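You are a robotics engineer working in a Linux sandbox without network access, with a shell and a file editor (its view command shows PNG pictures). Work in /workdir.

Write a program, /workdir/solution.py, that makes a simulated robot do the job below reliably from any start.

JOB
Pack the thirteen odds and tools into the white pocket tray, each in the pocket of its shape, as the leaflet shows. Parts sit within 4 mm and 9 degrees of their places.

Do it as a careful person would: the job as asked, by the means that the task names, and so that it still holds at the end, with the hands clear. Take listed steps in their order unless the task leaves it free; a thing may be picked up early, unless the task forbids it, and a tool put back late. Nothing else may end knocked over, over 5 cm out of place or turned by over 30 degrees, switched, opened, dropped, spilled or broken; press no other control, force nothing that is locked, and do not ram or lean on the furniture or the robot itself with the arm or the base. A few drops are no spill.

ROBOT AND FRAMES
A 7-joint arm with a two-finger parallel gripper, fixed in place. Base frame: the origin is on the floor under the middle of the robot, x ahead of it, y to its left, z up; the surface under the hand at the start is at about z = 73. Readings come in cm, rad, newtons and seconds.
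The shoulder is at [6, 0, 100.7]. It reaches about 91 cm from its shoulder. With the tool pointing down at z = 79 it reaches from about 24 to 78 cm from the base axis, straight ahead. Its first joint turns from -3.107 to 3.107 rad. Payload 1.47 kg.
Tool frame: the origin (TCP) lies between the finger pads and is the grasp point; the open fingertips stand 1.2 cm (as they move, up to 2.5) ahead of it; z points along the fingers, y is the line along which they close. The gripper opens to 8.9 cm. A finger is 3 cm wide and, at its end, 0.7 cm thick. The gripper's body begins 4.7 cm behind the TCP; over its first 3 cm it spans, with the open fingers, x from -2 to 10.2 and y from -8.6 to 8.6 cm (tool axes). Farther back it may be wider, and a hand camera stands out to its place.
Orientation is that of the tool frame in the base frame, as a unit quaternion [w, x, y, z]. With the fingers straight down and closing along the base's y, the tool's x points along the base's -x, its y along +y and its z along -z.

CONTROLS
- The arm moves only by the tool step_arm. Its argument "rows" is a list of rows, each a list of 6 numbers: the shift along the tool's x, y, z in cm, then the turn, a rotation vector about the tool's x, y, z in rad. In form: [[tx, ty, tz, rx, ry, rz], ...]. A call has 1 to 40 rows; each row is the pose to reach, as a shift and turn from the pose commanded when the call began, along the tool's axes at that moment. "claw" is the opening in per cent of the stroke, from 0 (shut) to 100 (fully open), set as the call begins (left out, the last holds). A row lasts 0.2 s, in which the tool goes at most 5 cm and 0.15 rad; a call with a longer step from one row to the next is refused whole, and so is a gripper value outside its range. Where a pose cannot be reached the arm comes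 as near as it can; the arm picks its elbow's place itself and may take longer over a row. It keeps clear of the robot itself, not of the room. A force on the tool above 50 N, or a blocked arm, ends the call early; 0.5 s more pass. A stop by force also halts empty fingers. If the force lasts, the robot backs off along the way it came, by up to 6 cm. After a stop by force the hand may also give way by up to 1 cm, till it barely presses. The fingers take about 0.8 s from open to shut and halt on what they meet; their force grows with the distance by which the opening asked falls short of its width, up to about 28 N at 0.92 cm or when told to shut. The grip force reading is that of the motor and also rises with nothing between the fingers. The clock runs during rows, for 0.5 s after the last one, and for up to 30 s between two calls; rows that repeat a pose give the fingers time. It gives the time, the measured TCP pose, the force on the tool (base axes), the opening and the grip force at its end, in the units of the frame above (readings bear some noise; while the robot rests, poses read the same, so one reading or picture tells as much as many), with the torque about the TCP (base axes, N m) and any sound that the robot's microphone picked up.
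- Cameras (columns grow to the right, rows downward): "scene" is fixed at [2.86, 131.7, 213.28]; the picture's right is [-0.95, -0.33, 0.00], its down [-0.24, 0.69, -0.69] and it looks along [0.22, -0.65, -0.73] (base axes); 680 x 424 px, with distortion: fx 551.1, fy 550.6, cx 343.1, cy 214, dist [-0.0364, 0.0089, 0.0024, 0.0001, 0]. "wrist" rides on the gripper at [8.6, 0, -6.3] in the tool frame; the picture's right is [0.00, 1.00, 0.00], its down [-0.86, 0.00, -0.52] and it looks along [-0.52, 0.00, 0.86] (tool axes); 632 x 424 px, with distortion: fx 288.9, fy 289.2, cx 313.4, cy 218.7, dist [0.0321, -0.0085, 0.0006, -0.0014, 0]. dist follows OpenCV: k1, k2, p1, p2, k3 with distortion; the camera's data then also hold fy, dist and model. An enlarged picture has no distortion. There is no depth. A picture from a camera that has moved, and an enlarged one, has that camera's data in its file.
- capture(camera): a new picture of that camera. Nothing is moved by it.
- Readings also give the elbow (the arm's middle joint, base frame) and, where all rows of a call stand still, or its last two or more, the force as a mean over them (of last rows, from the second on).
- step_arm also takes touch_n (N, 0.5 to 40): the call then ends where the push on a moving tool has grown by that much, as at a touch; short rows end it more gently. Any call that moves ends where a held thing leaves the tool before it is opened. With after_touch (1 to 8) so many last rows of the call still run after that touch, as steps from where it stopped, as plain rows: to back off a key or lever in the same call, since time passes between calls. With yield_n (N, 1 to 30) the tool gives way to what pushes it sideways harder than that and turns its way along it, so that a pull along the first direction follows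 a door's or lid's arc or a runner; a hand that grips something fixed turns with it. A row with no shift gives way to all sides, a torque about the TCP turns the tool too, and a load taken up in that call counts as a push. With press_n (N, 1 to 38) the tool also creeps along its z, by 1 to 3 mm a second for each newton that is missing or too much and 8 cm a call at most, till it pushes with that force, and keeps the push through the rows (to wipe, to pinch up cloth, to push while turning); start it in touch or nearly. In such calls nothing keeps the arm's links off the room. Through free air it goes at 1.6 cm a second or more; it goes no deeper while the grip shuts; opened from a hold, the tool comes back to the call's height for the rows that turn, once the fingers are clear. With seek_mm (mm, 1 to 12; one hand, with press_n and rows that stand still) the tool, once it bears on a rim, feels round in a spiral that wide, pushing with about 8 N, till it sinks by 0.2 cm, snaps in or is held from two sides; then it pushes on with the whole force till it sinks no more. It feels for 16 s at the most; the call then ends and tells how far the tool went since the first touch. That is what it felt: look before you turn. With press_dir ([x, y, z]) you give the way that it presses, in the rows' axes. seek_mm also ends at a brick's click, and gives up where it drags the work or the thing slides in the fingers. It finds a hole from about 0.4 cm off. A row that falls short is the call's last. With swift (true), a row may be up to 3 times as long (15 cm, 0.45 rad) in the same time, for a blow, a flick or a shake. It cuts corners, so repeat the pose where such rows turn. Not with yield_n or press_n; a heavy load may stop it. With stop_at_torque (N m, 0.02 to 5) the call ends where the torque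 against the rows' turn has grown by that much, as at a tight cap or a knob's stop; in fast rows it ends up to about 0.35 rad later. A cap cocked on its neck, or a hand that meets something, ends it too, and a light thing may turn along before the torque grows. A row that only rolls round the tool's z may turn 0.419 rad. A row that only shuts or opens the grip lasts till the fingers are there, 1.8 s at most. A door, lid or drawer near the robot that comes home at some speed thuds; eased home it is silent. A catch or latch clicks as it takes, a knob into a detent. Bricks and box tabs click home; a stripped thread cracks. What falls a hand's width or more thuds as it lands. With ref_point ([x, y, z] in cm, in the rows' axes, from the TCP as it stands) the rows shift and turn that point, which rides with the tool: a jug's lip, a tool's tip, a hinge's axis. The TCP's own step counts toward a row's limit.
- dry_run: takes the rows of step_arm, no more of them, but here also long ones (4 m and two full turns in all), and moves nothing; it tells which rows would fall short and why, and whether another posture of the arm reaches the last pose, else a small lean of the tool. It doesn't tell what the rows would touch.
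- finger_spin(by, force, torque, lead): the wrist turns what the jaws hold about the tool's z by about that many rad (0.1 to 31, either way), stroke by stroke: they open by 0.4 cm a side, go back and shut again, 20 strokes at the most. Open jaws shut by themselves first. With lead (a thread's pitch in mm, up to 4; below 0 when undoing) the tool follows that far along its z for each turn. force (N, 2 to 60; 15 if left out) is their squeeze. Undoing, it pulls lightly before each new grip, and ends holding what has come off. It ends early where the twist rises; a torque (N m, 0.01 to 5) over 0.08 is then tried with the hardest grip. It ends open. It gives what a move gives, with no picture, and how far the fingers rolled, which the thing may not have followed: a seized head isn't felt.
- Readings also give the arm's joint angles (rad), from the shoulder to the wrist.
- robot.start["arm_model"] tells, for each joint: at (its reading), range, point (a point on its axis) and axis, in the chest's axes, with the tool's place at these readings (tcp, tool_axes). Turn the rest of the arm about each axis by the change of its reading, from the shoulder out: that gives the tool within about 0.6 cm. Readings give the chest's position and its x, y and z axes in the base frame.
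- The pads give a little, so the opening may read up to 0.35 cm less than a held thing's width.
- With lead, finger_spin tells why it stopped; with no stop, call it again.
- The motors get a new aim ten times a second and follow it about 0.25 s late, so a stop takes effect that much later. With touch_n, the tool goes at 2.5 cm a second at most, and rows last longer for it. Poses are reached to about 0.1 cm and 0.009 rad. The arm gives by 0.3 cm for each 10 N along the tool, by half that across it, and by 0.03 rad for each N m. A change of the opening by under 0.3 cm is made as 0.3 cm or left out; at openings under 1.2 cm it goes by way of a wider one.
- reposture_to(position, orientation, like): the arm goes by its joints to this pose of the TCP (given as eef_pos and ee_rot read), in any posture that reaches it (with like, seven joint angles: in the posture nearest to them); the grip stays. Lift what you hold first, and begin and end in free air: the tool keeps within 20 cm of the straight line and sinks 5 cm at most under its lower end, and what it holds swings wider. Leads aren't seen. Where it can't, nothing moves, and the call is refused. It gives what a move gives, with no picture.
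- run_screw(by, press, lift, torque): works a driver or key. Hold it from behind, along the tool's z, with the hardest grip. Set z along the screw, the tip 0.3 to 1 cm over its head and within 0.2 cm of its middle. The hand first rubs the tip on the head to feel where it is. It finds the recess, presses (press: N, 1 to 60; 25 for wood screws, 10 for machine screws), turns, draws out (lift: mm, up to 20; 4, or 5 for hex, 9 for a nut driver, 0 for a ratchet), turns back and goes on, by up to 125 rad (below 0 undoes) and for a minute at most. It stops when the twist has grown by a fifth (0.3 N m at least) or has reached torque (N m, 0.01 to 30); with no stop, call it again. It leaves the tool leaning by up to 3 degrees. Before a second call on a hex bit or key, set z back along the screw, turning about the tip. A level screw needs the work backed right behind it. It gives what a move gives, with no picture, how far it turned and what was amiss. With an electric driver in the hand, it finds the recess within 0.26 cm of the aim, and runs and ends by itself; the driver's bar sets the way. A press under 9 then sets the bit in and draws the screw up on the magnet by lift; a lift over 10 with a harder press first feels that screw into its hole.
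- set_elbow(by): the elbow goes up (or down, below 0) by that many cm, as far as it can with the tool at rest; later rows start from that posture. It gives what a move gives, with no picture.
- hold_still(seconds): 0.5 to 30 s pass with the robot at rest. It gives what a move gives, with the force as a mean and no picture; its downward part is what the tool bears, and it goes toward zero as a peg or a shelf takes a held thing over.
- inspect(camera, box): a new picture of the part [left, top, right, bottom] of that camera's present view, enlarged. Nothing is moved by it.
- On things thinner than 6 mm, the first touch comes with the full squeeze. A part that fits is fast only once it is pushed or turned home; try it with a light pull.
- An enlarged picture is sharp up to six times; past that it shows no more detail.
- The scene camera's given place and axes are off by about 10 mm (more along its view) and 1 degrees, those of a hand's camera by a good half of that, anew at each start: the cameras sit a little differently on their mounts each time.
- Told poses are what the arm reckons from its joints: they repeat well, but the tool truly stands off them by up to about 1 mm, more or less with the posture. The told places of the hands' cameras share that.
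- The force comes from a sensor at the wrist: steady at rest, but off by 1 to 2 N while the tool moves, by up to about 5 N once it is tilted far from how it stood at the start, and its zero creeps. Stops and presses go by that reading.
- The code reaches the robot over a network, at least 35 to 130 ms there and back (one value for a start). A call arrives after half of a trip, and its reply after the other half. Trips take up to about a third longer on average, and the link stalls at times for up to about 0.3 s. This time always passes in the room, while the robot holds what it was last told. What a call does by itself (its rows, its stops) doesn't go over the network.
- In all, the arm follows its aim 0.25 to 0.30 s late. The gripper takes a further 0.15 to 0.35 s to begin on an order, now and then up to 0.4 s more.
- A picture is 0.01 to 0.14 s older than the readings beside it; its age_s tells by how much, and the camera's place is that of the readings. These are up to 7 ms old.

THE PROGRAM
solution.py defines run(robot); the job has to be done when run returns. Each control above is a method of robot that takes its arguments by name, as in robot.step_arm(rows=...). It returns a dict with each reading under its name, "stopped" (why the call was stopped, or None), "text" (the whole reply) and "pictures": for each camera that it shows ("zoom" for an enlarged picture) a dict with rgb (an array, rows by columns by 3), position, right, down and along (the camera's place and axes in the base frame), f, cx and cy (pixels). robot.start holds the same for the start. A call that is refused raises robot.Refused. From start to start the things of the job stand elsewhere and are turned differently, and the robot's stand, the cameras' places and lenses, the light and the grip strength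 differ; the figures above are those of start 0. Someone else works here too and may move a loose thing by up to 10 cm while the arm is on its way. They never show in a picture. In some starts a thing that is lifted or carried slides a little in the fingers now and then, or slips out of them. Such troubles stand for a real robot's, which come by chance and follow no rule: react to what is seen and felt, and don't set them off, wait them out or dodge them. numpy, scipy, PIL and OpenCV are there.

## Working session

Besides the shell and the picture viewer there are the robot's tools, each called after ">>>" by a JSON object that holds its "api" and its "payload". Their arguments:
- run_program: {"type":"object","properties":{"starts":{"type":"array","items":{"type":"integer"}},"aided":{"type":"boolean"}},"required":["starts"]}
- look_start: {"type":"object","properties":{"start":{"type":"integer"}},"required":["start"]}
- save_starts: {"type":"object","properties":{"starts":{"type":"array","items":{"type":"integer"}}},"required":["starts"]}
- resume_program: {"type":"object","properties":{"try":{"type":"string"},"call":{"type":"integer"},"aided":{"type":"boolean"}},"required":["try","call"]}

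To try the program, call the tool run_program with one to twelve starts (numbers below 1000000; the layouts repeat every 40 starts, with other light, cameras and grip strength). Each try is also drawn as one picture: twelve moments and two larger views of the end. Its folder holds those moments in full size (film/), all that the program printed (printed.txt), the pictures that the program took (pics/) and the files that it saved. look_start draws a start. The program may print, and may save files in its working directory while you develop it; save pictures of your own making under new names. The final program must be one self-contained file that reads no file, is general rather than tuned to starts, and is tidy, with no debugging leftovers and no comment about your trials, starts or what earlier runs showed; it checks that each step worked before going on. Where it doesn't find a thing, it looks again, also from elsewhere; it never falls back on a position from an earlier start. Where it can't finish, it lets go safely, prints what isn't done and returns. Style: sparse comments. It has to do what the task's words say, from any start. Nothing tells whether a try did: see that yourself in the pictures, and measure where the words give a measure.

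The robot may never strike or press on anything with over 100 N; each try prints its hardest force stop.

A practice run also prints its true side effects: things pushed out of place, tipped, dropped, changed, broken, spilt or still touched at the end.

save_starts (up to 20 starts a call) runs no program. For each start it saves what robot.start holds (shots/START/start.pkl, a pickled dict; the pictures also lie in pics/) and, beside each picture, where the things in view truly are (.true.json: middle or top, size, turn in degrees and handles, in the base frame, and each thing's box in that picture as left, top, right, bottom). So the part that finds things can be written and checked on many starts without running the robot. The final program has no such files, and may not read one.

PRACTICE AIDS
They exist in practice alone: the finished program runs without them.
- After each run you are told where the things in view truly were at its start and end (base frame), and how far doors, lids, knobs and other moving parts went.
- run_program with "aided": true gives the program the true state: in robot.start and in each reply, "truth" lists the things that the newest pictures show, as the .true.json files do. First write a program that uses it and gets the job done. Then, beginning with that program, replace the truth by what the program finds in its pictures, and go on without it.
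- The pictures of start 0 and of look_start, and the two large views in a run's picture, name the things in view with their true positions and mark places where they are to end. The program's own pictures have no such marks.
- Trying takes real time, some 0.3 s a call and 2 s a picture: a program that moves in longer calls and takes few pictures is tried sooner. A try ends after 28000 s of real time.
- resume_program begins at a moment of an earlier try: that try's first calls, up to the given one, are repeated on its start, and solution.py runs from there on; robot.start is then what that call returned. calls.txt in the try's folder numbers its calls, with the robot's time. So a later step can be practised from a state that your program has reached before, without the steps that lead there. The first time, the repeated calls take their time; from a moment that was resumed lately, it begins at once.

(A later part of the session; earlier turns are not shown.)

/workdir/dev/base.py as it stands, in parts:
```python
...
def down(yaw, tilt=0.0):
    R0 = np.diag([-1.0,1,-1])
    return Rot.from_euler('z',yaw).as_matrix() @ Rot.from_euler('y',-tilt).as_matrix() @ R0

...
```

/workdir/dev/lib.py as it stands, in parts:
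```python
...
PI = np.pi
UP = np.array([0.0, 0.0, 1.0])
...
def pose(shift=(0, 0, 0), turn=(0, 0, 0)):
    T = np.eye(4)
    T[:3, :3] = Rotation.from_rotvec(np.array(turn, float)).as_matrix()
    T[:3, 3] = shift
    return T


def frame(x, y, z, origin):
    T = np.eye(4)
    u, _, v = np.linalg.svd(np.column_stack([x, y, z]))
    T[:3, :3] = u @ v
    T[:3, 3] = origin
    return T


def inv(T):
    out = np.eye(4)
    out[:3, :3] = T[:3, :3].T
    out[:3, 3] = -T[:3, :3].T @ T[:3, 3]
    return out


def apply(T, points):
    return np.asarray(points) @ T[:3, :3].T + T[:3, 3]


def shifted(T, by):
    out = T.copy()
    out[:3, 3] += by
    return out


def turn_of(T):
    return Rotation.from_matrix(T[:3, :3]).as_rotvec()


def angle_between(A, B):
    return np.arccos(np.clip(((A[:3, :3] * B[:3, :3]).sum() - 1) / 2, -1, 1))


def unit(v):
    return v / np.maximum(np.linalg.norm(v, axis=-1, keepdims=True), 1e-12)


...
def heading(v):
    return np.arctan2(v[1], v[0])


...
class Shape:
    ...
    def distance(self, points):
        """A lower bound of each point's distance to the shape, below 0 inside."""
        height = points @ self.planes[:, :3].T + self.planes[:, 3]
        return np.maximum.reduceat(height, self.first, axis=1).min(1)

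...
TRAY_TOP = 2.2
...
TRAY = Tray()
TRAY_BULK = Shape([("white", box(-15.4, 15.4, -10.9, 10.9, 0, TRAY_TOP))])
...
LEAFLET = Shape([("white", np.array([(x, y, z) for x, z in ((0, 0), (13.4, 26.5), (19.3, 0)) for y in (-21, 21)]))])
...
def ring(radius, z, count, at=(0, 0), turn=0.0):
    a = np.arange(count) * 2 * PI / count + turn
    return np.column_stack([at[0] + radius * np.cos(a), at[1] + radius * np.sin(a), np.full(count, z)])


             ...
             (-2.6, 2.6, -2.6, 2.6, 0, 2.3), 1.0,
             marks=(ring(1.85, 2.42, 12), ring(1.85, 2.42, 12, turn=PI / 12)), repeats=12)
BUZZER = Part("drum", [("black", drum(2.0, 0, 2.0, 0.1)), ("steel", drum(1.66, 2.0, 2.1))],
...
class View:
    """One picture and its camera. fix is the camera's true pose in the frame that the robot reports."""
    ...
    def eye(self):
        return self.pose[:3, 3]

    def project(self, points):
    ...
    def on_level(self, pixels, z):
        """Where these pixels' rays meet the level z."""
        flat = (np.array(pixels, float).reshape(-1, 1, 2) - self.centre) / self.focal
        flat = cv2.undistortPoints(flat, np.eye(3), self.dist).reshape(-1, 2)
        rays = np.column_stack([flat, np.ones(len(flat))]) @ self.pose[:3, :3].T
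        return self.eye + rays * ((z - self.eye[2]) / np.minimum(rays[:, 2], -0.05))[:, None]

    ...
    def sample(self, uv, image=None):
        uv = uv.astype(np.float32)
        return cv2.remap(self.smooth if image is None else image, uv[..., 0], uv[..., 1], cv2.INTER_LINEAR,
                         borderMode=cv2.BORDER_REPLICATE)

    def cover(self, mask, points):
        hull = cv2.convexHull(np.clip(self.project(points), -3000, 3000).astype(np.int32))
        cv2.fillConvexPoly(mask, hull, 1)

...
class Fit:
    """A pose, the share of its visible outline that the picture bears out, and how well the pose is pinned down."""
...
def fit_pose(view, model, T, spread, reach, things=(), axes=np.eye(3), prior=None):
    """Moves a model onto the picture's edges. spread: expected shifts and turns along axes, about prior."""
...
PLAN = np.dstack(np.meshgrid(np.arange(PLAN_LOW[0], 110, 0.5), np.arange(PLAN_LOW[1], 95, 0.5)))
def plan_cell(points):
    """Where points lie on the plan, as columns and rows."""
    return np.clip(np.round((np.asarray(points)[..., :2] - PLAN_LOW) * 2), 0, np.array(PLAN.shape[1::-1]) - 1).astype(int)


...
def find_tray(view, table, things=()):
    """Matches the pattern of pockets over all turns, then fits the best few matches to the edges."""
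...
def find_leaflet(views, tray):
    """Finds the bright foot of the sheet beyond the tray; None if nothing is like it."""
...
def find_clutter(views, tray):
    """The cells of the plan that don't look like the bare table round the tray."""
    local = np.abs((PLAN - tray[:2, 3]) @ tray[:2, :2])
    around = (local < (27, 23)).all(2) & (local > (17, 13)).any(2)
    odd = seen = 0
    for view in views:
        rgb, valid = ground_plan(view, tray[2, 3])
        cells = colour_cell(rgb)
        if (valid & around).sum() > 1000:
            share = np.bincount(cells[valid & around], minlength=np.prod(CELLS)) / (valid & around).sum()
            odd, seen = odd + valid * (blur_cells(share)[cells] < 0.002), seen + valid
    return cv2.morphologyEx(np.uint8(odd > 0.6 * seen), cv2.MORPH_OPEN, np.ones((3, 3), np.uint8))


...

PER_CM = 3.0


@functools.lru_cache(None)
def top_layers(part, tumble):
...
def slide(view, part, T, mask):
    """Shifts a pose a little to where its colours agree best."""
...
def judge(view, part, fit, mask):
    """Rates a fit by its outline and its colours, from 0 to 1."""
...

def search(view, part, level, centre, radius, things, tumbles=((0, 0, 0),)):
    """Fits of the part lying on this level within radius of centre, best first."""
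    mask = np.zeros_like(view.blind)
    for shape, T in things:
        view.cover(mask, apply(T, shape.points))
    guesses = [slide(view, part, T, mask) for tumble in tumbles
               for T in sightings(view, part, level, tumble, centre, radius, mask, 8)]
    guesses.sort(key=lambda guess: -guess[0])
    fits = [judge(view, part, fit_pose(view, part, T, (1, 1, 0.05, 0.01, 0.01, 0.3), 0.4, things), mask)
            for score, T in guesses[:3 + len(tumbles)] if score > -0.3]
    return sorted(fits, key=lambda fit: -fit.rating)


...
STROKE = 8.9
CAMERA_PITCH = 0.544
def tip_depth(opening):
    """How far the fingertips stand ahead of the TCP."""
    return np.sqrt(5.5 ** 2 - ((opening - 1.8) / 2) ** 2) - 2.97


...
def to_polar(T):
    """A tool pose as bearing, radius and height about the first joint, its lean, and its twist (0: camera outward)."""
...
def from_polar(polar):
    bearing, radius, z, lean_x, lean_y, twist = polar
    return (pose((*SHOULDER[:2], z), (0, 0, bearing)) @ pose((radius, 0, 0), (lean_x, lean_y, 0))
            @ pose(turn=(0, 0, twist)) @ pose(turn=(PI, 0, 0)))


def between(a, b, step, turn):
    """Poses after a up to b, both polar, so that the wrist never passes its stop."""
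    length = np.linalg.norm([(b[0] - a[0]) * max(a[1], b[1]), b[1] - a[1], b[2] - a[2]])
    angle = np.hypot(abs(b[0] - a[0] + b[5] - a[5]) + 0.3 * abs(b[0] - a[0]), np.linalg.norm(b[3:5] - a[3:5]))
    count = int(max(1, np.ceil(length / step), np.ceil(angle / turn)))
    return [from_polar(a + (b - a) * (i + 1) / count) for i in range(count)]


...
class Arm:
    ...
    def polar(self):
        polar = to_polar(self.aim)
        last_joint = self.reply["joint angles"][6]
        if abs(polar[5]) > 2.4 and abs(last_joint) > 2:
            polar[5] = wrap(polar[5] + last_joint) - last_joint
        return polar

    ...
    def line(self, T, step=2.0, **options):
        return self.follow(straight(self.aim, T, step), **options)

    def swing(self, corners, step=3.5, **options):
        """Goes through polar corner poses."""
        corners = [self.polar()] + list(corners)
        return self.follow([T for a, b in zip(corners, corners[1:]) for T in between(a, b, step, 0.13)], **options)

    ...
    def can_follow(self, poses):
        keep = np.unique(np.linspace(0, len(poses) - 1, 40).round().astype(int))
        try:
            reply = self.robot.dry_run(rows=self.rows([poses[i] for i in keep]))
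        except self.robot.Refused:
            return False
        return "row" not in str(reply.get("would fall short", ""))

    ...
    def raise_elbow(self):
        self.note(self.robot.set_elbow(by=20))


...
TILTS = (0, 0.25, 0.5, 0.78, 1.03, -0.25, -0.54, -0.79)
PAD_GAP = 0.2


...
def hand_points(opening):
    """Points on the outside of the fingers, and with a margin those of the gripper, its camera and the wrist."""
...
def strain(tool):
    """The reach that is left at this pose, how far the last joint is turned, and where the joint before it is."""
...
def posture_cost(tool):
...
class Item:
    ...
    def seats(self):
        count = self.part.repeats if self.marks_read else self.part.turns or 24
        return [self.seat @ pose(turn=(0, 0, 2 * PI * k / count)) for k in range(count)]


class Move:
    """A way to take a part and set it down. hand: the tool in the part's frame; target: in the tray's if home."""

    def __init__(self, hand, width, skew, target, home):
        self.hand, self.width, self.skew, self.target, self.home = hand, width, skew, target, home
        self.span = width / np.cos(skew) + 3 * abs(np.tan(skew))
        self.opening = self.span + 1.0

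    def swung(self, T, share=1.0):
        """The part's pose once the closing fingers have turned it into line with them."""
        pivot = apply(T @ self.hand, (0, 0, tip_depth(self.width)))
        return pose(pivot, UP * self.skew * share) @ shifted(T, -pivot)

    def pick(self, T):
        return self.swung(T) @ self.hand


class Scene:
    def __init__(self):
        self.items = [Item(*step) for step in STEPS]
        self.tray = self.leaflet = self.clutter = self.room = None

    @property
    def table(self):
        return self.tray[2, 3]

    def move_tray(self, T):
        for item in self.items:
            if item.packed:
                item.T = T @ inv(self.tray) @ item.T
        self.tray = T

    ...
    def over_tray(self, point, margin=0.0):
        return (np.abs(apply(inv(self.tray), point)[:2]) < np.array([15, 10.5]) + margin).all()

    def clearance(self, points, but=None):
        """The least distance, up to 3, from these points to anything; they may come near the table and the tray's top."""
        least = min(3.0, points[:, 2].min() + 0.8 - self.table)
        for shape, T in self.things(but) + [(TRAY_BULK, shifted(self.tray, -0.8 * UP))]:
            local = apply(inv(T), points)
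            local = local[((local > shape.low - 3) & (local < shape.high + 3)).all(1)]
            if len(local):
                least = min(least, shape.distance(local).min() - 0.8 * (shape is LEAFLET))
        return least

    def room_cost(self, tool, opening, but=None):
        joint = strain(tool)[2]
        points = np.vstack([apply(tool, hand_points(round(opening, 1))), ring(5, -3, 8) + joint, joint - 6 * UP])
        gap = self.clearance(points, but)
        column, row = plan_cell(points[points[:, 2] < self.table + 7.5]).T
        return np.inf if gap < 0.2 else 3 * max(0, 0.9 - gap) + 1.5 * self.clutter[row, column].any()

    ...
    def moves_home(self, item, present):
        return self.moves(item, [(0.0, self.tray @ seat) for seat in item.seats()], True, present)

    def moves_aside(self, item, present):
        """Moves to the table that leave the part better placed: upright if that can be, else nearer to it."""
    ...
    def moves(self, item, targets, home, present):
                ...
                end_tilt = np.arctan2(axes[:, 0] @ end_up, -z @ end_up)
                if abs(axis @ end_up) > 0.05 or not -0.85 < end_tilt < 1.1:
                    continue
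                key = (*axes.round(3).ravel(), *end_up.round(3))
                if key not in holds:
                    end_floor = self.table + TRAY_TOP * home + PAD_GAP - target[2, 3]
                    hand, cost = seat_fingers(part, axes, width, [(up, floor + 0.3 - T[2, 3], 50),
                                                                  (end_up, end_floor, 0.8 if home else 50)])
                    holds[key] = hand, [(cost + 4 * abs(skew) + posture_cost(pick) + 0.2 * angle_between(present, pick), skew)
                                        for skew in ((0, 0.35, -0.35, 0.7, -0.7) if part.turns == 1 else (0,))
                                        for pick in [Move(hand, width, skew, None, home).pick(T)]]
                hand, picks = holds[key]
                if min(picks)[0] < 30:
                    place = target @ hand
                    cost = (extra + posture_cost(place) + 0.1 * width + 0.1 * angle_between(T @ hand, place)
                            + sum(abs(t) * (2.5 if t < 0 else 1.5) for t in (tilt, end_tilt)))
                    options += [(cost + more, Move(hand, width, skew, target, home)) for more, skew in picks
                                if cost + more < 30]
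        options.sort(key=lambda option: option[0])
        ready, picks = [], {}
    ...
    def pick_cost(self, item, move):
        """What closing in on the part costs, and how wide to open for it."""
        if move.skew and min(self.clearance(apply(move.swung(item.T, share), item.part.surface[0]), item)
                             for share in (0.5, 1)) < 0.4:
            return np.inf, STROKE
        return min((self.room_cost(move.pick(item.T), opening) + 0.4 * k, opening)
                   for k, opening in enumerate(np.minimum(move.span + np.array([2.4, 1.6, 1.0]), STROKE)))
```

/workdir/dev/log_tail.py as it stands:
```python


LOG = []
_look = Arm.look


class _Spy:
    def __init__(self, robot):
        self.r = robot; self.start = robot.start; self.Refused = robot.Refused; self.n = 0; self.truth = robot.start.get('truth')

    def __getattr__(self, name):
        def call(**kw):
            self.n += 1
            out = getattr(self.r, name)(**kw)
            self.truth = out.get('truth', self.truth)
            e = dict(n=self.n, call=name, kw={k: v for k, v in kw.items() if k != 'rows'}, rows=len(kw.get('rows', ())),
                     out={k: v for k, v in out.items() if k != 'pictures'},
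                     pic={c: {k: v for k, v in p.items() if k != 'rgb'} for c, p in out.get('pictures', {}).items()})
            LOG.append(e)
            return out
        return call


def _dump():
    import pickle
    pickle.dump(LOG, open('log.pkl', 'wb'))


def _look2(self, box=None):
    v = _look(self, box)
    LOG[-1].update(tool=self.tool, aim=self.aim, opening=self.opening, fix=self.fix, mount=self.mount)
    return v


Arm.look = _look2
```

```bash
cd /workdir && python - <<'E'
s=open('src/e_plan.py').read()
a=s.index('class Move:');b=s.index('class Scene:')
s=s[:a]+'''class Move:
    """A way to take a part and set it down. hand: the tool in the part's frame; target: in the tray's if home.

    skew: how far the hand comes in turned and leaning against the part's sides, where it can't come in square.
    """

    def __init__(self, hand, width, skew, target=None, home=False):
        self.hand, self.width, self.skew, self.target, self.home = hand, width, skew, target, home
        self.span = width / np.cos(skew[0]) + 3 * abs(np.tan(skew[0])) + 1.5 * abs(skew[1])
        self.opening = self.span + 1.0

    def swung(self, T, share=1.0):
        """The part's pose once the closing fingers have turned it into line with them."""
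        tool = T @ self.hand
        pivot = apply(tool, (0, 0, tip_depth(self.width)))
        turn = self.skew[0] * UP + self.skew[1] * np.cross(tool[:3, 1], UP)
        return pose(pivot + 0.6 * abs(self.skew[1]) * UP, turn * share) @ shifted(T, -pivot)

    def pick(self, T):
        return self.swung(T) @ self.hand


'''+s[b:]
s=s.replace('''                    holds[key] = hand, [(cost + 4 * abs(skew) + posture_cost(pick) + 0.2 * angle_between(present, pick), skew)
                                        for skew in ((0, 0.35, -0.35, 0.7, -0.7) if part.turns == 1 else (0,))
                                        for pick in [Move(hand, width, skew, None, home).pick(T)]]
''','''                    skews = SKEWS[:(1, 7, 3)[part.turns]]
                    holds[key] = hand, [(cost + np.abs(skew) @ (6, 24) + posture_cost(pick) + 0.2 * angle_between(present, pick), skew)
                                        for skew in skews for pick in [Move(hand, width, skew).pick(T)]]
''')
s=s.replace("PAD_GAP = 0.2\n","SKEWS = ((0, 0), (0, 0.22), (0, -0.22), (0.35, 0), (-0.35, 0), (0.7, 0), (-0.7, 0))\nPAD_GAP = 0.2\n")
s=s.replace("if move.skew and min","if any(move.skew) and min")
s=s.replace("        return min((self.room_cost(move.pick(item.T), opening) + 0.4 * k, opening)\n                   for k, opening in enumerate(np.minimum(move.span + np.array([2.4, 1.6, 1.0]), STROKE)))",
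"""        plays = np.array([0.7] if move.skew[1] else [2.4, 1.6, 1.0])
        return min((self.room_cost(move.pick(item.T), opening) + 0.4 * k, opening)
                   for k, opening in enumerate(np.minimum(move.span + plays, STROKE)))""")
s=s.replace("0.8 * (shape is LEAFLET)","0.5 * (shape is LEAFLET)")
open('src/e_plan.py','w').write(s)
s=open('src/c_zfind.py').read()
s=s.replace('''def search(''','''def settle(part, T):
    """The same pose, with a rod rolled so that its z points up."""
    if part.kind != "rod":
        return T
    side = unit(np.cross(UP, T[:3, 0]))
    level = frame(T[:3, 0], side, np.cross(T[:3, 0], side), apply(T, part.middle))
    return level @ pose(-part.middle)


def read_marks(view, part, T):
    """Turns the pose about the part's axis to where its marks stand out most."""
    if part.turns:
        yaws = [0, PI]
    else:
        yaws = np.linspace(-PI, PI, 30, endpoint=False) / part.repeats
    poses = [T @ pose(turn=(0, 0, yaw)) for yaw in yaws]
    contrast = [np.linalg.norm(np.subtract(*(view.sample(view.project(apply(P, points))[None]) for points in part.marks)),
                               axis=2).mean() for P in poses]
    print('marks', np.round(np.sort(contrast)[[0, len(poses) // 2 - 1, -1]], 1))
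    return poses[np.argmax(contrast)]


def search(''')
a=s.index('def search(')
s=s[:a]+'''def masked(view, things):
    mask = np.zeros_like(view.blind)
    for shape, T in things:
        view.cover(mask, apply(T, shape.points))
    return mask


def search(view, part, level, centre, radius, things, tumbles=((0, 0, 0),)):
    """Fits of the part lying on this level within radius of centre, best first."""
    mask = masked(view, things)
    guesses = [slide(view, part, T, mask) for tumble in tumbles
               for T in sightings(view, part, level, tumble, centre, radius, mask, 8)]
    guesses.sort(key=lambda guess: -guess[0])
    fits = [judge(view, part, fit_pose(view, part, T, LYING, 0.4, things), mask)
            for score, T in guesses[:3 + len(tumbles)] if score > -0.3]
    return sorted((fit for fit in fits if fit.visible > 0.55), key=lambda fit: -fit.rating)
'''
s=s.replace("PER_CM = 3.0\n","PER_CM = 3.0\nLYING = (1, 1, 0.06, 0.01, 0.01, 0.3)\nASKEW = (0.6, 0.6, 0.6, 0.25, 0.25, 0.25)\n")
open('src/c_zfind.py','w').write(s)
s=open('src/c_wtable.py').read()
s=s.replace("odd > 0.6 * seen","odd > 0.45 * seen")
open('src/c_wtable.py','w').write(s)
s=open('src/b_parts.py').read()
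s=s.replace("marks=(ring(1.85, 2.42, 12), ring(1.85, 2.42, 12, turn=PI / 12))","marks=(ring(1.8, 2.42, 12), ring(1.8, 2.42, 12, turn=PI / 12))")
open('src/b_parts.py','w').write(s)
E
cat > src/f_job.py <<'E'


# ---------------------------------------------------------------- the job

TABLE_GUESS = 73.0
SEEN = 0.36
SURVEY = ((0, 41, 0), (0.6, 39, 0), (0.42, 54, 0.3), (0, 54, 0.3), (-0.42, 54, 0.3), (-0.6, 39, 0))


def trace(*a):
    pass


class Job:
    def __init__(self, robot):
        self.robot, self.arm, self.scene = robot, Arm(robot), Scene()
        self.held = None

    # ------------------------------------------------ getting about

    def load_points(self, opening):
        points = hand_points(round(opening, 1))
        if self.held is None:
            return points
        item, grip = self.held
        return np.vstack([points, apply(grip, item.part.surface[0][::2])])

    def route(self, goal, opening):
        """Polar corners from here to the goal: up, across at a height that clears everything, and down."""
        scene, points = self.scene, self.load_points(max(opening, self.arm.opening))
        ends = self.arm.polar(), to_polar(goal)
        lowest = [apply(from_polar(end), points)[:, 2].min() - scene.table for end in ends]
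        best = None
        for height in (4.2, 6, 8.5, 11, 15)[0 if self.held else 2:]:
            a, b = (end + np.eye(6)[2] * max(0, height - low) for end, low in zip(ends, lowest))
            for radius in (99, 56, 44):
                corners = [a] + [np.r_[end[0], radius, end[2:]] for end in (a, b) if end[1] > radius] + [b]
                poses = [T for p, q in zip(corners, corners[1:]) for T in between(p, q, 1.5, 0.12)]
                gap = min(min(scene.clearance(apply(T, points), self.held and self.held[0]), 4 * strain(T)[0])
                          for T in poses)
                if best is None or gap > best[0] + 0.2:
                    best = gap, corners + [ends[1]]
                if gap > 1.3:
                    return corners + [ends[1]]
        return best[1]

    def travel(self, goal, opening=None):
        if np.linalg.norm(goal[:2, 3] - self.arm.aim[:2, 3]) < 1.2 and angle_between(goal, self.arm.aim) < 0.1:
            return self.arm.line(goal, opening=opening, settle=2)
        corners = self.route(goal, self.arm.opening if opening is None else opening)
        return self.arm.swing([corners[0]] + corners, opening=opening, settle=2)

    def rise(self, by):
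        return self.arm.line(shifted(self.arm.aim, by * UP), step=1.5, settle=2)

    def station(self, bearing, radius, lean, height=32):
        return np.array([bearing, radius, self.scene.table + height, 0, -CAMERA_PITCH - lean, 0])

    def look(self, box=None):
        view = self.arm.look(box)
        self.mark_known(view)
        return view

    def mark_known(self, view):
        view.known[:] = 0
        if self.scene.leaflet is not None:
            view.cover(view.known, apply(self.scene.leaflet, LEAFLET.points))
        view.cover(view.known, apply(self.scene.tray, TRAY_BULK.points))
        view.odds_cache.clear()

    # ------------------------------------------------ the first look round

    def survey(self):
        arm, scene = self.arm, self.scene
        fits = [find_tray(View(picture), TABLE_GUESS) for picture in self.robot.start["pictures"].values()]
        scene.tray = max(fits, key=lambda fit: fit.support * min(1, fit.seen / 200)).T
        scene.tray[2, 3] = TABLE_GUESS
        high = arm.polar()
        high[1:3] = min(high[1], 45), max(high[2], scene.table + 31)
        arm.swing([high], opening=STROKE, settle=0)
        views = self.look_round(to_polar(scene.tray)[0])
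        fit = max((find_tray(view, scene.table) for view in views[::3]), key=lambda fit: fit.support * min(1, fit.seen / 200))
        if fit.support < 0.5:
            fit = max((find_tray(view, scene.table) for view in views), key=lambda fit: fit.support * min(1, fit.seen / 200))
        if fit.support < 0.5:
            return False
        scene.tray = pose((*fit.T[:2, 3], scene.table), (0, 0, heading(fit.T[:3, 0])))
        close = self.calibrate(views)
        for view in views + close:
            view.pose = view.told @ arm.fix
            self.mark_known(view)
        scene.leaflet = find_leaflet(views, scene.tray)
        for view in views + close:
            self.mark_known(view)
        self.assign(views, scene.items, (0, 0, 0))
        for view in close:
            self.refresh(view)
        scene.clutter, scene.room = find_clutter(views, scene.tray), np.zeros(PLAN.shape[:2], np.uint8)
        outlines = [plan_cell(apply(T, shape.points)).astype(np.int32)
                    for shape, T in scene.things() + [(TRAY_BULK, scene.tray)] if shape is not LEAFLET]
        cv2.fillConvexPoly(scene.room, cv2.convexHull(np.vstack(outlines)), 1)
        for outline in outlines:
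            cv2.fillConvexPoly(scene.clutter, cv2.convexHull(outline), 0)
            cv2.polylines(scene.clutter, [cv2.convexHull(outline)], True, 0, 11)
        return True

    def look_round(self, bearing):
        views = []
        for turn, radius, lean in SURVEY:
            self.arm.swing([self.station(bearing + turn, radius, lean)], opening=STROKE, settle=2)
            if not views:
                self.arm.raise_elbow()
            views.append(self.arm.look())
        return views

    def calibrate(self, views):
        """Looks at the tray from four sides to learn how the camera really sits on the hand."""
        arm, scene = self.arm, self.scene
        for _ in range(3):
            bearing, radius = to_polar(scene.tray)[:2]
            close = []
            for twist, height, lean in ((-2.2, 14, 0), (-1.1, 18, 0.3), (1.1, 18, 0.3), (2.2, 14, 0)):
                T = from_polar([bearing, radius - 2, scene.table + height, 0, 0, twist]) @ pose(turn=(0, lean, 0))
                arm.swing([to_polar(T)], settle=2)
                close.append(arm.look())
            sightings = []
            for view in views + close:
                fit = fit_pose(view, TRAY, scene.tray, (2, 2, 2, 0.03, 0.03, 0.05), 1.2)
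                fit = fit_pose(view, TRAY, fit.T, (2, 2, 2, 0.03, 0.03, 0.05), 0.2)
                if fit.support > 0.6 and fit.seen > 180:
                    sightings.append((view, fit.T))
            if sum(view in close for view, _ in sightings) >= 3:
                arm.fix, scene.tray, left = calibrate(sightings, scene.tray)
                arm.mount[:3, 3] = np.mean([(inv(view.reading) @ view.told)[:3, 3] for view in views + close], 0)
                trace('calibrated', arm.fix[:3, 3].round(2), scene.tray[:3, 3].round(2), left.round(2))
                if np.sort(left)[-2] < 0.25:
                    break
            arm.swing([self.station(bearing, radius - 6, 0)], settle=2)
            views = [arm.look()]
            T = find_tray(views[0], scene.table).T
            scene.tray = pose((*T[:2, 3], scene.table), (0, 0, heading(T[:3, 0])))
        return close

    def assign(self, views, items, *tumbles):
        """Looks for these items all over the pictures, and gives the best sightings to them."""
        scene, found = self.scene, []
        things = scene.things() + [(TRAY_BULK, scene.tray)]
        for part in dict.fromkeys(item.part for item in items):
            for view in views:
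                centre = view.on_level([view.centre], scene.table)[0]
                found += [(fit.rating * min(1, fit.visible + 0.2), part, fit.T)
                          for fit in search(view, part, scene.table, centre, 42, things, tumbles)]
        for rating, part, T in sorted(found, key=lambda sighting: -sighting[0]):
            middle = apply(T, part.middle)
            item = next((item for item in items if item.part is part and item.T is None), None)
            if (item and rating > SEEN and np.linalg.norm(middle - scene.tray[:3, 3]) < 62
                    and all(np.linalg.norm(middle - lead) > 1.5 for lead in item.false_leads)
                    and all(shape.distance(apply(inv(P), middle[None]))[0] > 0.6 for shape, P in scene.things())):
                item.T = item.last = settle(part, T)
                trace('found', item.name, round(rating, 2), middle.round(1))

    # ------------------------------------------------ keeping track

    def blockers(self, but=None):
        return self.scene.things(but)

    def sight_tray(self, view):
        """Brings the tray's pose up to date. None if too little of it shows, False if it isn't where it was."""
        scene = self.scene
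        spread = (0.5, 0.5, 0.08, 0.004, 0.004, 0.05)
        fit = fit_pose(view, TRAY, scene.tray, spread, 0.35, scene.things())
        trace('tray', round(fit.support, 2), fit.seen)
        if fit.seen < 60:
            return None
        if fit.support < 0.5:
            fit = find_tray(view, scene.table, [(item.part, item.T) for item in scene.items[:0]])
            trace('tray again', round(fit.support, 2), fit.seen)
            if fit.support < 0.5 or fit.seen < 100:
                return False
        scene.move_tray(pose((*fit.T[:2, 3], scene.table), (0, 0, heading(fit.T[:3, 0]))))
        return fit

    def sight(self, view, item):
        """The best fit of the item where it should be, or else near there; None if it can't be seen from here."""
        scene, part = self.scene, item.part
        things = scene.things(item)
        on_tray = scene.over_tray(apply(item.T, part.middle), 1.0)
        if not on_tray:
            things = things + [(TRAY_BULK, scene.tray)]
        mask = masked(view, [thing for thing in things if self.in_front(view, thing, item)])
        fit = judge(view, part, Fit(item.T), mask)
        if fit.visible < 0.5:
            return None
        fits = [judge(view, part, fit_pose(view, part, item.T, ASKEW if on_tray else LYING, 0.4, things), mask)]
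        if fits[0].rating < SEEN + 0.1:
            fits += search(view, part, scene.table, item.T[:3, 3], 15, things + [(TRAY_BULK, scene.tray)])
        return max(fits, key=lambda fit: fit.rating)

    @staticmethod
    def in_front(view, thing, item):
        shape, T = thing
        return shape not in (LEAFLET, TRAY_BULK) and (np.linalg.norm(apply(T, shape.middle) - view.eye)
                                                      < np.linalg.norm(apply(item.T, item.part.middle) - view.eye))

    def refresh(self, view, first=None):
        """Checks the tray and the loose parts near the hand; a part that isn't there counts as lost."""
        scene = self.scene
        if self.sight_tray(view) is False:
            self.regain_tray()
            return False
        for item in sorted(scene.items, key=lambda item: item is not first):
            if item.T is None or item.packed or self.held and item is self.held[0]:
                continue
            if item is not first and np.linalg.norm((item.T - view.tool)[:2, 3]) > 24:
                continue
            fit = self.sight(view, item)
            if item is first or fit and fit.rating < SEEN + 0.1:
                trace('sight', item.name, fit and (round(fit.rating, 2), round(fit.support, 2), round(fit.visible, 2),
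                                                   (fit.T - item.T)[:3, 3].round(2)))
            if fit and fit.rating > SEEN:
                if np.linalg.norm((fit.T - item.T)[:3, 3]) > 1:
                    item.marks_read = False
                item.T = item.last = settle(item.part, fit.T)
            elif item is first:
                item.false_leads.append(apply(item.T, item.part.middle))
                item.T = None
        return True

    def regain_tray(self):
        scene = self.scene
        bearing, radius = to_polar(scene.tray)[:2]
        for turn in (0, 0.3, -0.3):
            self.travel(from_polar(self.station(bearing + turn, min(radius, 56) - 4, 0, 26)))
            view = self.arm.look()
            if self.held:
                view.cover(view.blind, apply(view.tool @ self.held[1], self.held[0].part.points))
            fit = find_tray(view, scene.table)
            if fit.support > 0.4:
                scene.move_tray(pose((*fit.T[:2, 3], scene.table), (0, 0, heading(fit.T[:3, 0]))))
                return

    def hunt(self, item):
        """Looks for a lost part however it lies: first near where it was, then everywhere."""
        scene, part = self.scene, item.part
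        item.packed = item.marks_read = False
        tumbles = [(0, 0, 0)] + part.tumbles()
        centre = to_polar(scene.tray)
        near = centre if item.last is None else to_polar(item.last)
        stations = [self.station(near[0], np.clip(near[1], 30, 60) - 4, max(0, near[1] - 60) / 45, 22),
                    self.station(centre[0], centre[1] - 4, 0, 24)]
        stations += [self.station(centre[0] + 1.2 * turn, radius, lean, 30) for turn, radius, lean in SURVEY]
        for station in stations:
            self.travel(from_polar(station), STROKE)
            view = self.look()
            self.sight_tray(view)
            self.assign([view], [item], *tumbles)
            if item.T is not None:
                return True
        return False

    # ------------------------------------------------ taking a part

    def above(self, tool, opening, level):
        """The tool raised till all that it bears is above this level."""
        return shifted(tool, UP * max(0, level - apply(tool, self.load_points(opening))[:, 2].min()))

    def choose(self, item):
        arm, scene = self.arm, self.scene
        for moves in (scene.moves_home(item, arm.aim), scene.moves_aside(item, arm.aim)):
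            for move in itertools.islice(moves, 8):
                pick = move.pick(item.T)
                place = (scene.tray @ move.target if move.home else move.target) @ move.hand
                corners = [arm.polar()] + [to_polar(shifted(T, z * UP))
                                           for T, z in ((pick, 7), (pick, 0), (pick, 6), (place, 6), (place, 0))]
                if arm.can_follow([T for a, b in zip(corners, corners[1:]) for T in between(a, b, 12, 0.5)]):
                    trace('move', item.name, move.home, round(move.cost, 1), move.skew, to_polar(pick).round(2), to_polar(place).round(2))
                    return move
        return None

    def zoom(self, view, points):
        uv = view.project(points)
        half = np.maximum(np.abs(uv - uv.mean(0)).max(0) + 15, view.size / 11)
        middle = np.clip(uv.mean(0), half, view.size - half)
        return self.look([*(middle - half), *(middle + half)])

    def close_in(self, item):
        """Brings the open fingers just over the part, as often as it takes; returns the move that then holds."""
        scene, part = self.scene, item.part
        move, low = None, False
        for _ in range(8):
            move = move or self.choose(item)
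            if move is None:
                return None
            planned = item.T
            top = apply(planned, part.points)[:, 2].max()
            level = top + 0.8 if low else max(top + 2, scene.table + 8.5)
            self.travel(self.above(move.pick(planned), move.opening, level), move.opening)
            view = self.look()
            if not self.refresh(view, item):
                move, low = None, False
                continue
            if item.T is None:
                return None
            if part.marks and not item.marks_read and item.T[2, 2] > 0.9:
                view = self.zoom(view, apply(item.T, part.points))
                item.T = read_marks(view, part, fit_pose(view, part, item.T, LYING, 0.15, scene.things(item)).T)
                item.marks_read, move = True, None
            elif (np.linalg.norm((item.T - planned)[:3, 3]) > 1 or angle_between(item.T, planned) > 0.15
                  or scene.pick_cost(item, move)[0] == np.inf):
                move, low = None, False
            elif low:
                return move
            else:
                low = True
        return None

    def take(self, item, move):
        arm = self.arm
        pick = move.pick(item.T)
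        arm.line(shifted(pick, UP * (arm.aim[2, 3] - pick[2, 3])), settle=0)
        if not arm.line(pick, step=0.4, touch_n=6, settle=2):
            trace('stopped going down', arm.reply['stopped'], arm.reply['force'])
            self.rise(6)
            return False
        arm.grip(0)
        trace('gripped', arm.opening, move.width, arm.reply['force'])
        if not -0.55 < arm.opening - move.width < 0.35:
            arm.grip(move.opening)
            self.rise(6)
            return False
        self.held = item, inv(arm.tool) @ move.swung(item.T)
        return True

    # ------------------------------------------------ setting it down

    def sight_held(self, view, width):
        """Measures how the part sits in the fingers; False if it has gone."""
        item, grip = self.held
        part = item.part
        if self.arm.opening < width - 0.7:
            return False
        fits, mask = [], np.zeros_like(view.blind)
        for x, z, pitch in ((0, 0, 0), (0, 0.7, 0), (0, 0, 0.3), (0, 0, -0.3), (0.7, 0, 0), (-0.7, 0, 0), (0, 1.4, 0)):
            middle = apply(grip, part.middle)
            T = view.tool @ pose(middle + (x, 0, z), (0, pitch, 0)) @ shifted(grip, -middle)
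            fits.append(judge(view, part, fit_pose(view, part, T, (0.5, 0.12, 0.5, 0.02, 0.15, 0.03), 0.4,
                                                   axes=view.tool[:3, :3]), mask))
            if fits[0].support > 0.65:
                break
        fit = max(fits, key=lambda fit: fit.support)
        change = inv(view.tool) @ fit.T @ inv(grip)
        trace('held', round(fit.support, 2), round(fit.rating, 2), fit.seen, (apply(change, apply(grip, part.middle)) - apply(grip, part.middle)).round(2), turn_of(change).round(3))
        item.T, item.last = fit.T, fit.T
        self.held = item, inv(view.tool) @ fit.T
        return True

    def deliver(self, item, move):
        """Carries the part over its target, lines it up by sight and lowers it; True if it went down all the way."""
        arm, scene, part = self.arm, self.scene, item.part
        floor = scene.table + TRAY_TOP * move.home
        target = scene.tray @ move.target if move.home else move.target
        gap, blocked = 2.0, 0
        self.travel(self.above(target @ inv(self.held[1]), move.width, floor + gap))
        for _ in range(9):
            view = self.look()
            if not self.sight_held(view, move.width):
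                return False
            if move.home:
                fit = self.sight_tray(view)
                if not fit:
                    self.regain_tray()
                    self.travel(self.above(scene.tray @ move.target @ inv(self.held[1]), move.width, floor + 2))
                    continue
                target = fit.T @ move.target
            goal = target @ inv(self.held[1])
            error = (target @ inv(item.T))
            corners = apply(item.T, part.points)
            miss = np.linalg.norm((apply(error, corners) - corners)[:, :2], axis=1).max()
            lag = arm.aim @ inv(view.tool)
            trace('line up', round(miss, 2), (lag @ view.tool - view.tool)[:3, 3].round(2), turn_of(lag).round(3))
            if miss > 0.25 or gap > 1:
                gap = 0.5 if miss < 1.5 else 2.0
                self.travel(lag @ self.above(goal, move.width, floor + gap))
                continue
            end = self.above(shifted(goal, -0.1 * UP), move.width, -99)
            tips = apply(end, hand_points(round(move.width, 1)))[:, 2].min()
            end = shifted(end, UP * max(0, floor + 0.08 - tips))
            arm.line(lag @ self.above(goal, move.width, floor + 0.4), settle=1)
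            arm.line(lag @ end, step=0.14, touch_n=4, settle=2)
            short = arm.tool[2, 3] - end[2, 3]
            trace('lowered', round(short, 2), arm.reply['stopped'], arm.reply['force'], 'to seat', round(end[2, 3] - goal[2, 3], 2), (arm.tool - end)[:2, 3].round(2))
            item.T = arm.tool @ self.held[1]
            if short < 0.35 or not move.home:
                return True
            blocked += 1
            self.rise(1.2)
        return False

    def let_go(self, width):
        item = self.held[0]
        self.arm.grip(width + 1.0)
        self.held = None
        self.arm.line(self.above(self.arm.aim, width, max(apply(item.T, item.part.points)[:, 2].max() + 1.5,
                                                        self.scene.table + 7.5)), step=1.2, settle=2)

    def seated(self, view, item):
        """Whether the picture shows the part home in its pocket; None if it shows too little of it."""
        scene, part = self.scene, item.part
        seat = min((scene.tray @ seat for seat in item.seats()), key=lambda T: angle_between(T, item.T))
        fit = judge(view, part, fit_pose(view, part, seat, (0.2, 0.2, 0.4, 0.1, 0.1, 0.05), 0.3,
                                         scene.things(item) + [(TRAY_BULK, scene.tray)]), np.zeros_like(view.blind))
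        off = apply(fit.T, part.middle) - apply(seat, part.middle)
        trace('seated', item.name, round(fit.support, 2), round(fit.rating, 2), fit.seen, off.round(2), turn_of(inv(seat) @ settle(part, fit.T)).round(3))
        item.T = fit.T
        return True

    def pack(self, item):
        for _ in range(3):
            if item.T is None and not self.hunt(item):
                return False
            move = self.close_in(item)
            if move is None or not self.take(item, move):
                continue
            done = self.deliver(item, move)
            if self.arm.opening < move.width - 0.7:
                trace('slipped', item.name)
                self.held, item.T = None, None
                continue
            self.let_go(move.width)
            if done and move.home:
                item.packed = True
                view = self.look()
                self.sight_tray(view)
                if self.seated(view, item):
                    return True
        return False

    def run(self):
        if not self.survey():
            print("Not done: I can't find the tray.")
            return
        for item in self.scene.items:
            if not self.pack(item):
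                print("Not done:", item.name)
        bearing, radius = to_polar(self.scene.tray)[:2]
        self.travel(from_polar(self.station(bearing, radius - 4, 0, 22)), STROKE)
        self.look()


def run(robot):
    Job(robot).run()
E
cat > dev/run_tail.py <<'E'


def trace(*a):
    print(_spy.n, *a)
    if LOG:
        LOG[-1].setdefault('trace', []).append(a)


def _state(job):
    s = job.scene
    return dict(tray=s.tray, leaflet=s.leaflet, items={i.name: (i.T, i.packed) for i in s.items},
                held=job.held and (job.held[0].name, job.held[1]))


def _wrap(name):
    f = getattr(Job, name)

    def g(self, *a, **k):
        e = LOG[-1] if LOG else {}
        before = _state(self)
        out = f(self, *a, **k)
        e.setdefault('steps', []).append((name, [getattr(x, 'name', None) for x in a], before, _state(self)))
        return out
    setattr(Job, name, g)


for _n in ('sight_held', 'seated', 'refresh', 'sight_tray'):
    _wrap(_n)


def run(robot):
    global _spy
    import time
    np.set_printoptions(suppress=True, linewidth=200, legacy='1.25')
    _spy = _Spy(robot)
    try:
        Job(_spy).run()
    finally:
        _dump()
        for _ in range(3):
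            print('.' * 400)
        print('cpu', round(time.process_time()))
E
cat > build.sh <<'E'
#!/bin/sh
cd /workdir && cat src/*.py > dev/lib.py
[ "$1" = sol ] && cp dev/lib.py solution.py
[ "$1" = dev ] && cat dev/lib.py dev/log_tail.py dev/run_tail.py > solution.py
exit 0
E
sed -i "s/        for _ in range(3):\n            print('.' \* 400)//" dev/run_tail.py; python - <<'E'
s=open('/workdir/dev/run_tail.py').read()
s=s.replace("        for _ in range(3):\n            print('.' * 400)\n","")
open('/workdir/dev/run_tail.py','w').write(s)
s=open('/workdir/src/d_arm.py').read()
s=s.replace('''        return "row" not in str''','''        trace('dry', reply.get("would fall short", reply["text"]))
        return "row" not in str''')
open('/workdir/src/d_arm.py','w').write(s)
E
./build.sh dev; python -c "import solution"; python dev/t_plan.py 31 | grep marker
```

```text
31 marker 64 home c11.8 tilt29 skew(0, 0) open1.0 spare10.1 tw1.8 tipz0.38
```

>>> {"api": "run_program", "payload": {"starts": [0], "aided": true}}

```text
start 0: the program ran to its end; ended at 413 s after 369 calls; force stops 0; side effects: none; picture: runs/010_start0/film.png
truly, at the start (base frame, cm): white pocket tray middle [45.4, 17.7, 74.1], turned -90.0 degrees; green screwdriver middle [34.0, 39.0, 74.2], turned 176.0 degrees; short red brush middle [49.8, -7.8, 73.9], turned -21.0 degrees; blue marker middle [60.4, 42.8, 74.0], turned 89.0 degrees; porcelain fuse holder middle [35.5, -13.6, 74.2], turned 106.0 degrees; orange timer middle [31.1, -2.7, 74.5], turned -97.0 degrees; round black buzzer middle [64.4, -17.4, 74.0], turned -176.0 degrees; white phone charger middle [52.6, 42.8, 74.4], turned -15.0 degrees; yellow transformer middle [29.6, 6.3, 74.8], turned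 -19.0 degrees; dark red scent bottle middle [28.1, 34.1, 76.4], turned 7.0 degrees; teal block battery middle [38.8, 55.5, 75.4], turned -29.0 degrees; tall blue capacitor middle [61.7, 30.8, 75.1], turned 82.0 degrees; tall blue capacitor middle [61.9, 0.4, 75.1], turned 2.0 degrees; round silver motor middle [28.3, 48.6, 75.6], turned 2.0 degrees
truly, at the end (base frame, cm): white pocket tray middle [45.3, 17.7, 74.1], turned -91.0 degrees; green screwdriver middle [37.2, 23.7, 75.1], turned -91.0 degrees; short red brush middle [41.3, 10.8, 75.3], turned -91.0 degrees; blue marker middle [41.5, 25.3, 75.3], turned -90.0 degrees; porcelain fuse holder middle [36.9, 8.4, 75.2], turned 89.0 degrees; orange timer middle [46.8, 28.5, 75.6], turned -106.0 degrees; round black buzzer middle [46.7, 21.2, 75.2], turned -175.0 degrees; white phone charger middle [46.5, 13.7, 75.4], turned -90.0 degrees; yellow transformer middle [46.4, 6.5, 75.7], turned -90.0 degrees; dark red scent bottle middle [52.9, 28.6, 77.0], turned -90.0 degrees; teal block battery middle [38.8, 55.5, 75.4], turned -29.0 degrees; tall blue capacitor middle [61.7, 30.8, 75.1], turned 82.0 degrees; tall blue capacitor middle [52.7, 12.3, 75.7], turned -88.0 degrees; round silver motor middle [52.6, 6.4, 76.2], turned 3.0 degrees; leaflet middle [78.1, 23.8, 86.3], turned -98.0 degrees
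ot done: first capacitor
328 dry every row is in reach
328 move second capacitor True 2.1 (0, 0) [ 0.01 56.65 77.46  0.   -0.   -0.12] [ 0.26 48.51 77.93  0.    0.02 -0.27]
330 tray 0.84 143
330 sight second capacitor (0.68, 0.69, 1.0, array([-0.69, -0.  ,  0.02]))
marks [  3.1   5.5 222.1]
332 dry row 6, 7, 8 (row 6: joint 6, 7 at its end (1 is at the shoulder); short by 3.6 cm and 0.401 rad; another posture of the arm reaches the last pose)
333 dry row 7, 8 (row 7: joint 6, 7 at its end (1 is at the shoulder); short by 3.5 cm and 0.384 rad; another posture of the arm reaches the last pose)
334 dry every row is in reach
334 move second capacitor True 2.2 (0, 0) [ 0.01 55.97 77.46  0.    0.    0.  ] [ 0.26 48.48 77.93  0.   -0.   -1.84]
336 tray 0.89 169
336 sight second capacitor (0.77, 0.78, 1.0, array([-0.01,  0.03,  0.03]))
338 tray 0.87 74
338 sight second capacitor (0.9, 0.92, 1.0, array([ 0.  , -0.03,  0.02]))
341 gripped 2.5 2.5 [-1.0, 0.3, -0.2]
343 held 0.84 0.82 170 [-0.21  0.01  0.07] [-0.001 -0.006 -0.001]
343 tray 0.8 279
343 line up 0.28 [-0.15 -0.03  0.  ] [0.001 0.002 0.001]
345 held 0.88 0.86 169 [-0.01  0.    0.03] [-0.001  0.005  0.002]
345 tray 0.83 245
345 line up 0.02 [-0.12  0.01 -0.01] [-0.001  0.001  0.   ]
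347 lowered 0.2 stopped in row 18: the force on the tool changed by as much as was asked; the commanded pose now lies on the row's line, as far along as the tool got [-0.9, 0.6, -0.1] to seat -0.1 [-0.08  0.06]
350 tray 0.81 328
350 seated second capacitor 0.91 0.9 170 [ 0.01 -0.    0.09] [ 0.001  0.017 -0.001]
351 dry every row is in reach
351 move motor True 2.5 (0, 0) [ 1.14 53.67 77.44 -0.   -0.   -1.69] [ 0.14 47.25 77.86 -0.   -0.   -0.67]
353 tray 0.0 0
353 sight motor (0.65, 0.74, 1.0, array([-0.04,  0.04, -0.01]))
355 tray 0.0 0
355 sight motor (0.69, 0.78, 1.0, array([-0.  , -0.03,  0.02]))
358 gripped 3.14 3.2 [-0.2, 0.1, -0.3]
360 held 0.78 0.71 157 [-0.11 -0.02 -0.05] [-0.007 -0.008  0.001]
360 tray 0.89 197
360 line up 0.18 [-0.1  -0.07 -0.  ] [-0.004  0.002 -0.001]
362 held 0.71 0.66 161 [ 0.03  0.   -0.03] [ 0.002 -0.002 -0.002]
362 tray 0.77 147
362 line up 0.05 [-0.13 -0.1   0.02] [ 0.002  0.004 -0.   ]
364 lowered 0.24 stopped in row 17: the force on the tool changed by as much as was asked; the commanded pose now lies on the row's line, as far along as the tool got [-0.2, 0.1, -0.2] to seat -0.01 [-0.11 -0.1 ]
367 tray 0.86 237
367 seated motor 0.85 0.77 119 [-0.04 -0.05  0.17] [-0.01  -0.025  0.01 ]
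cpu 39
```

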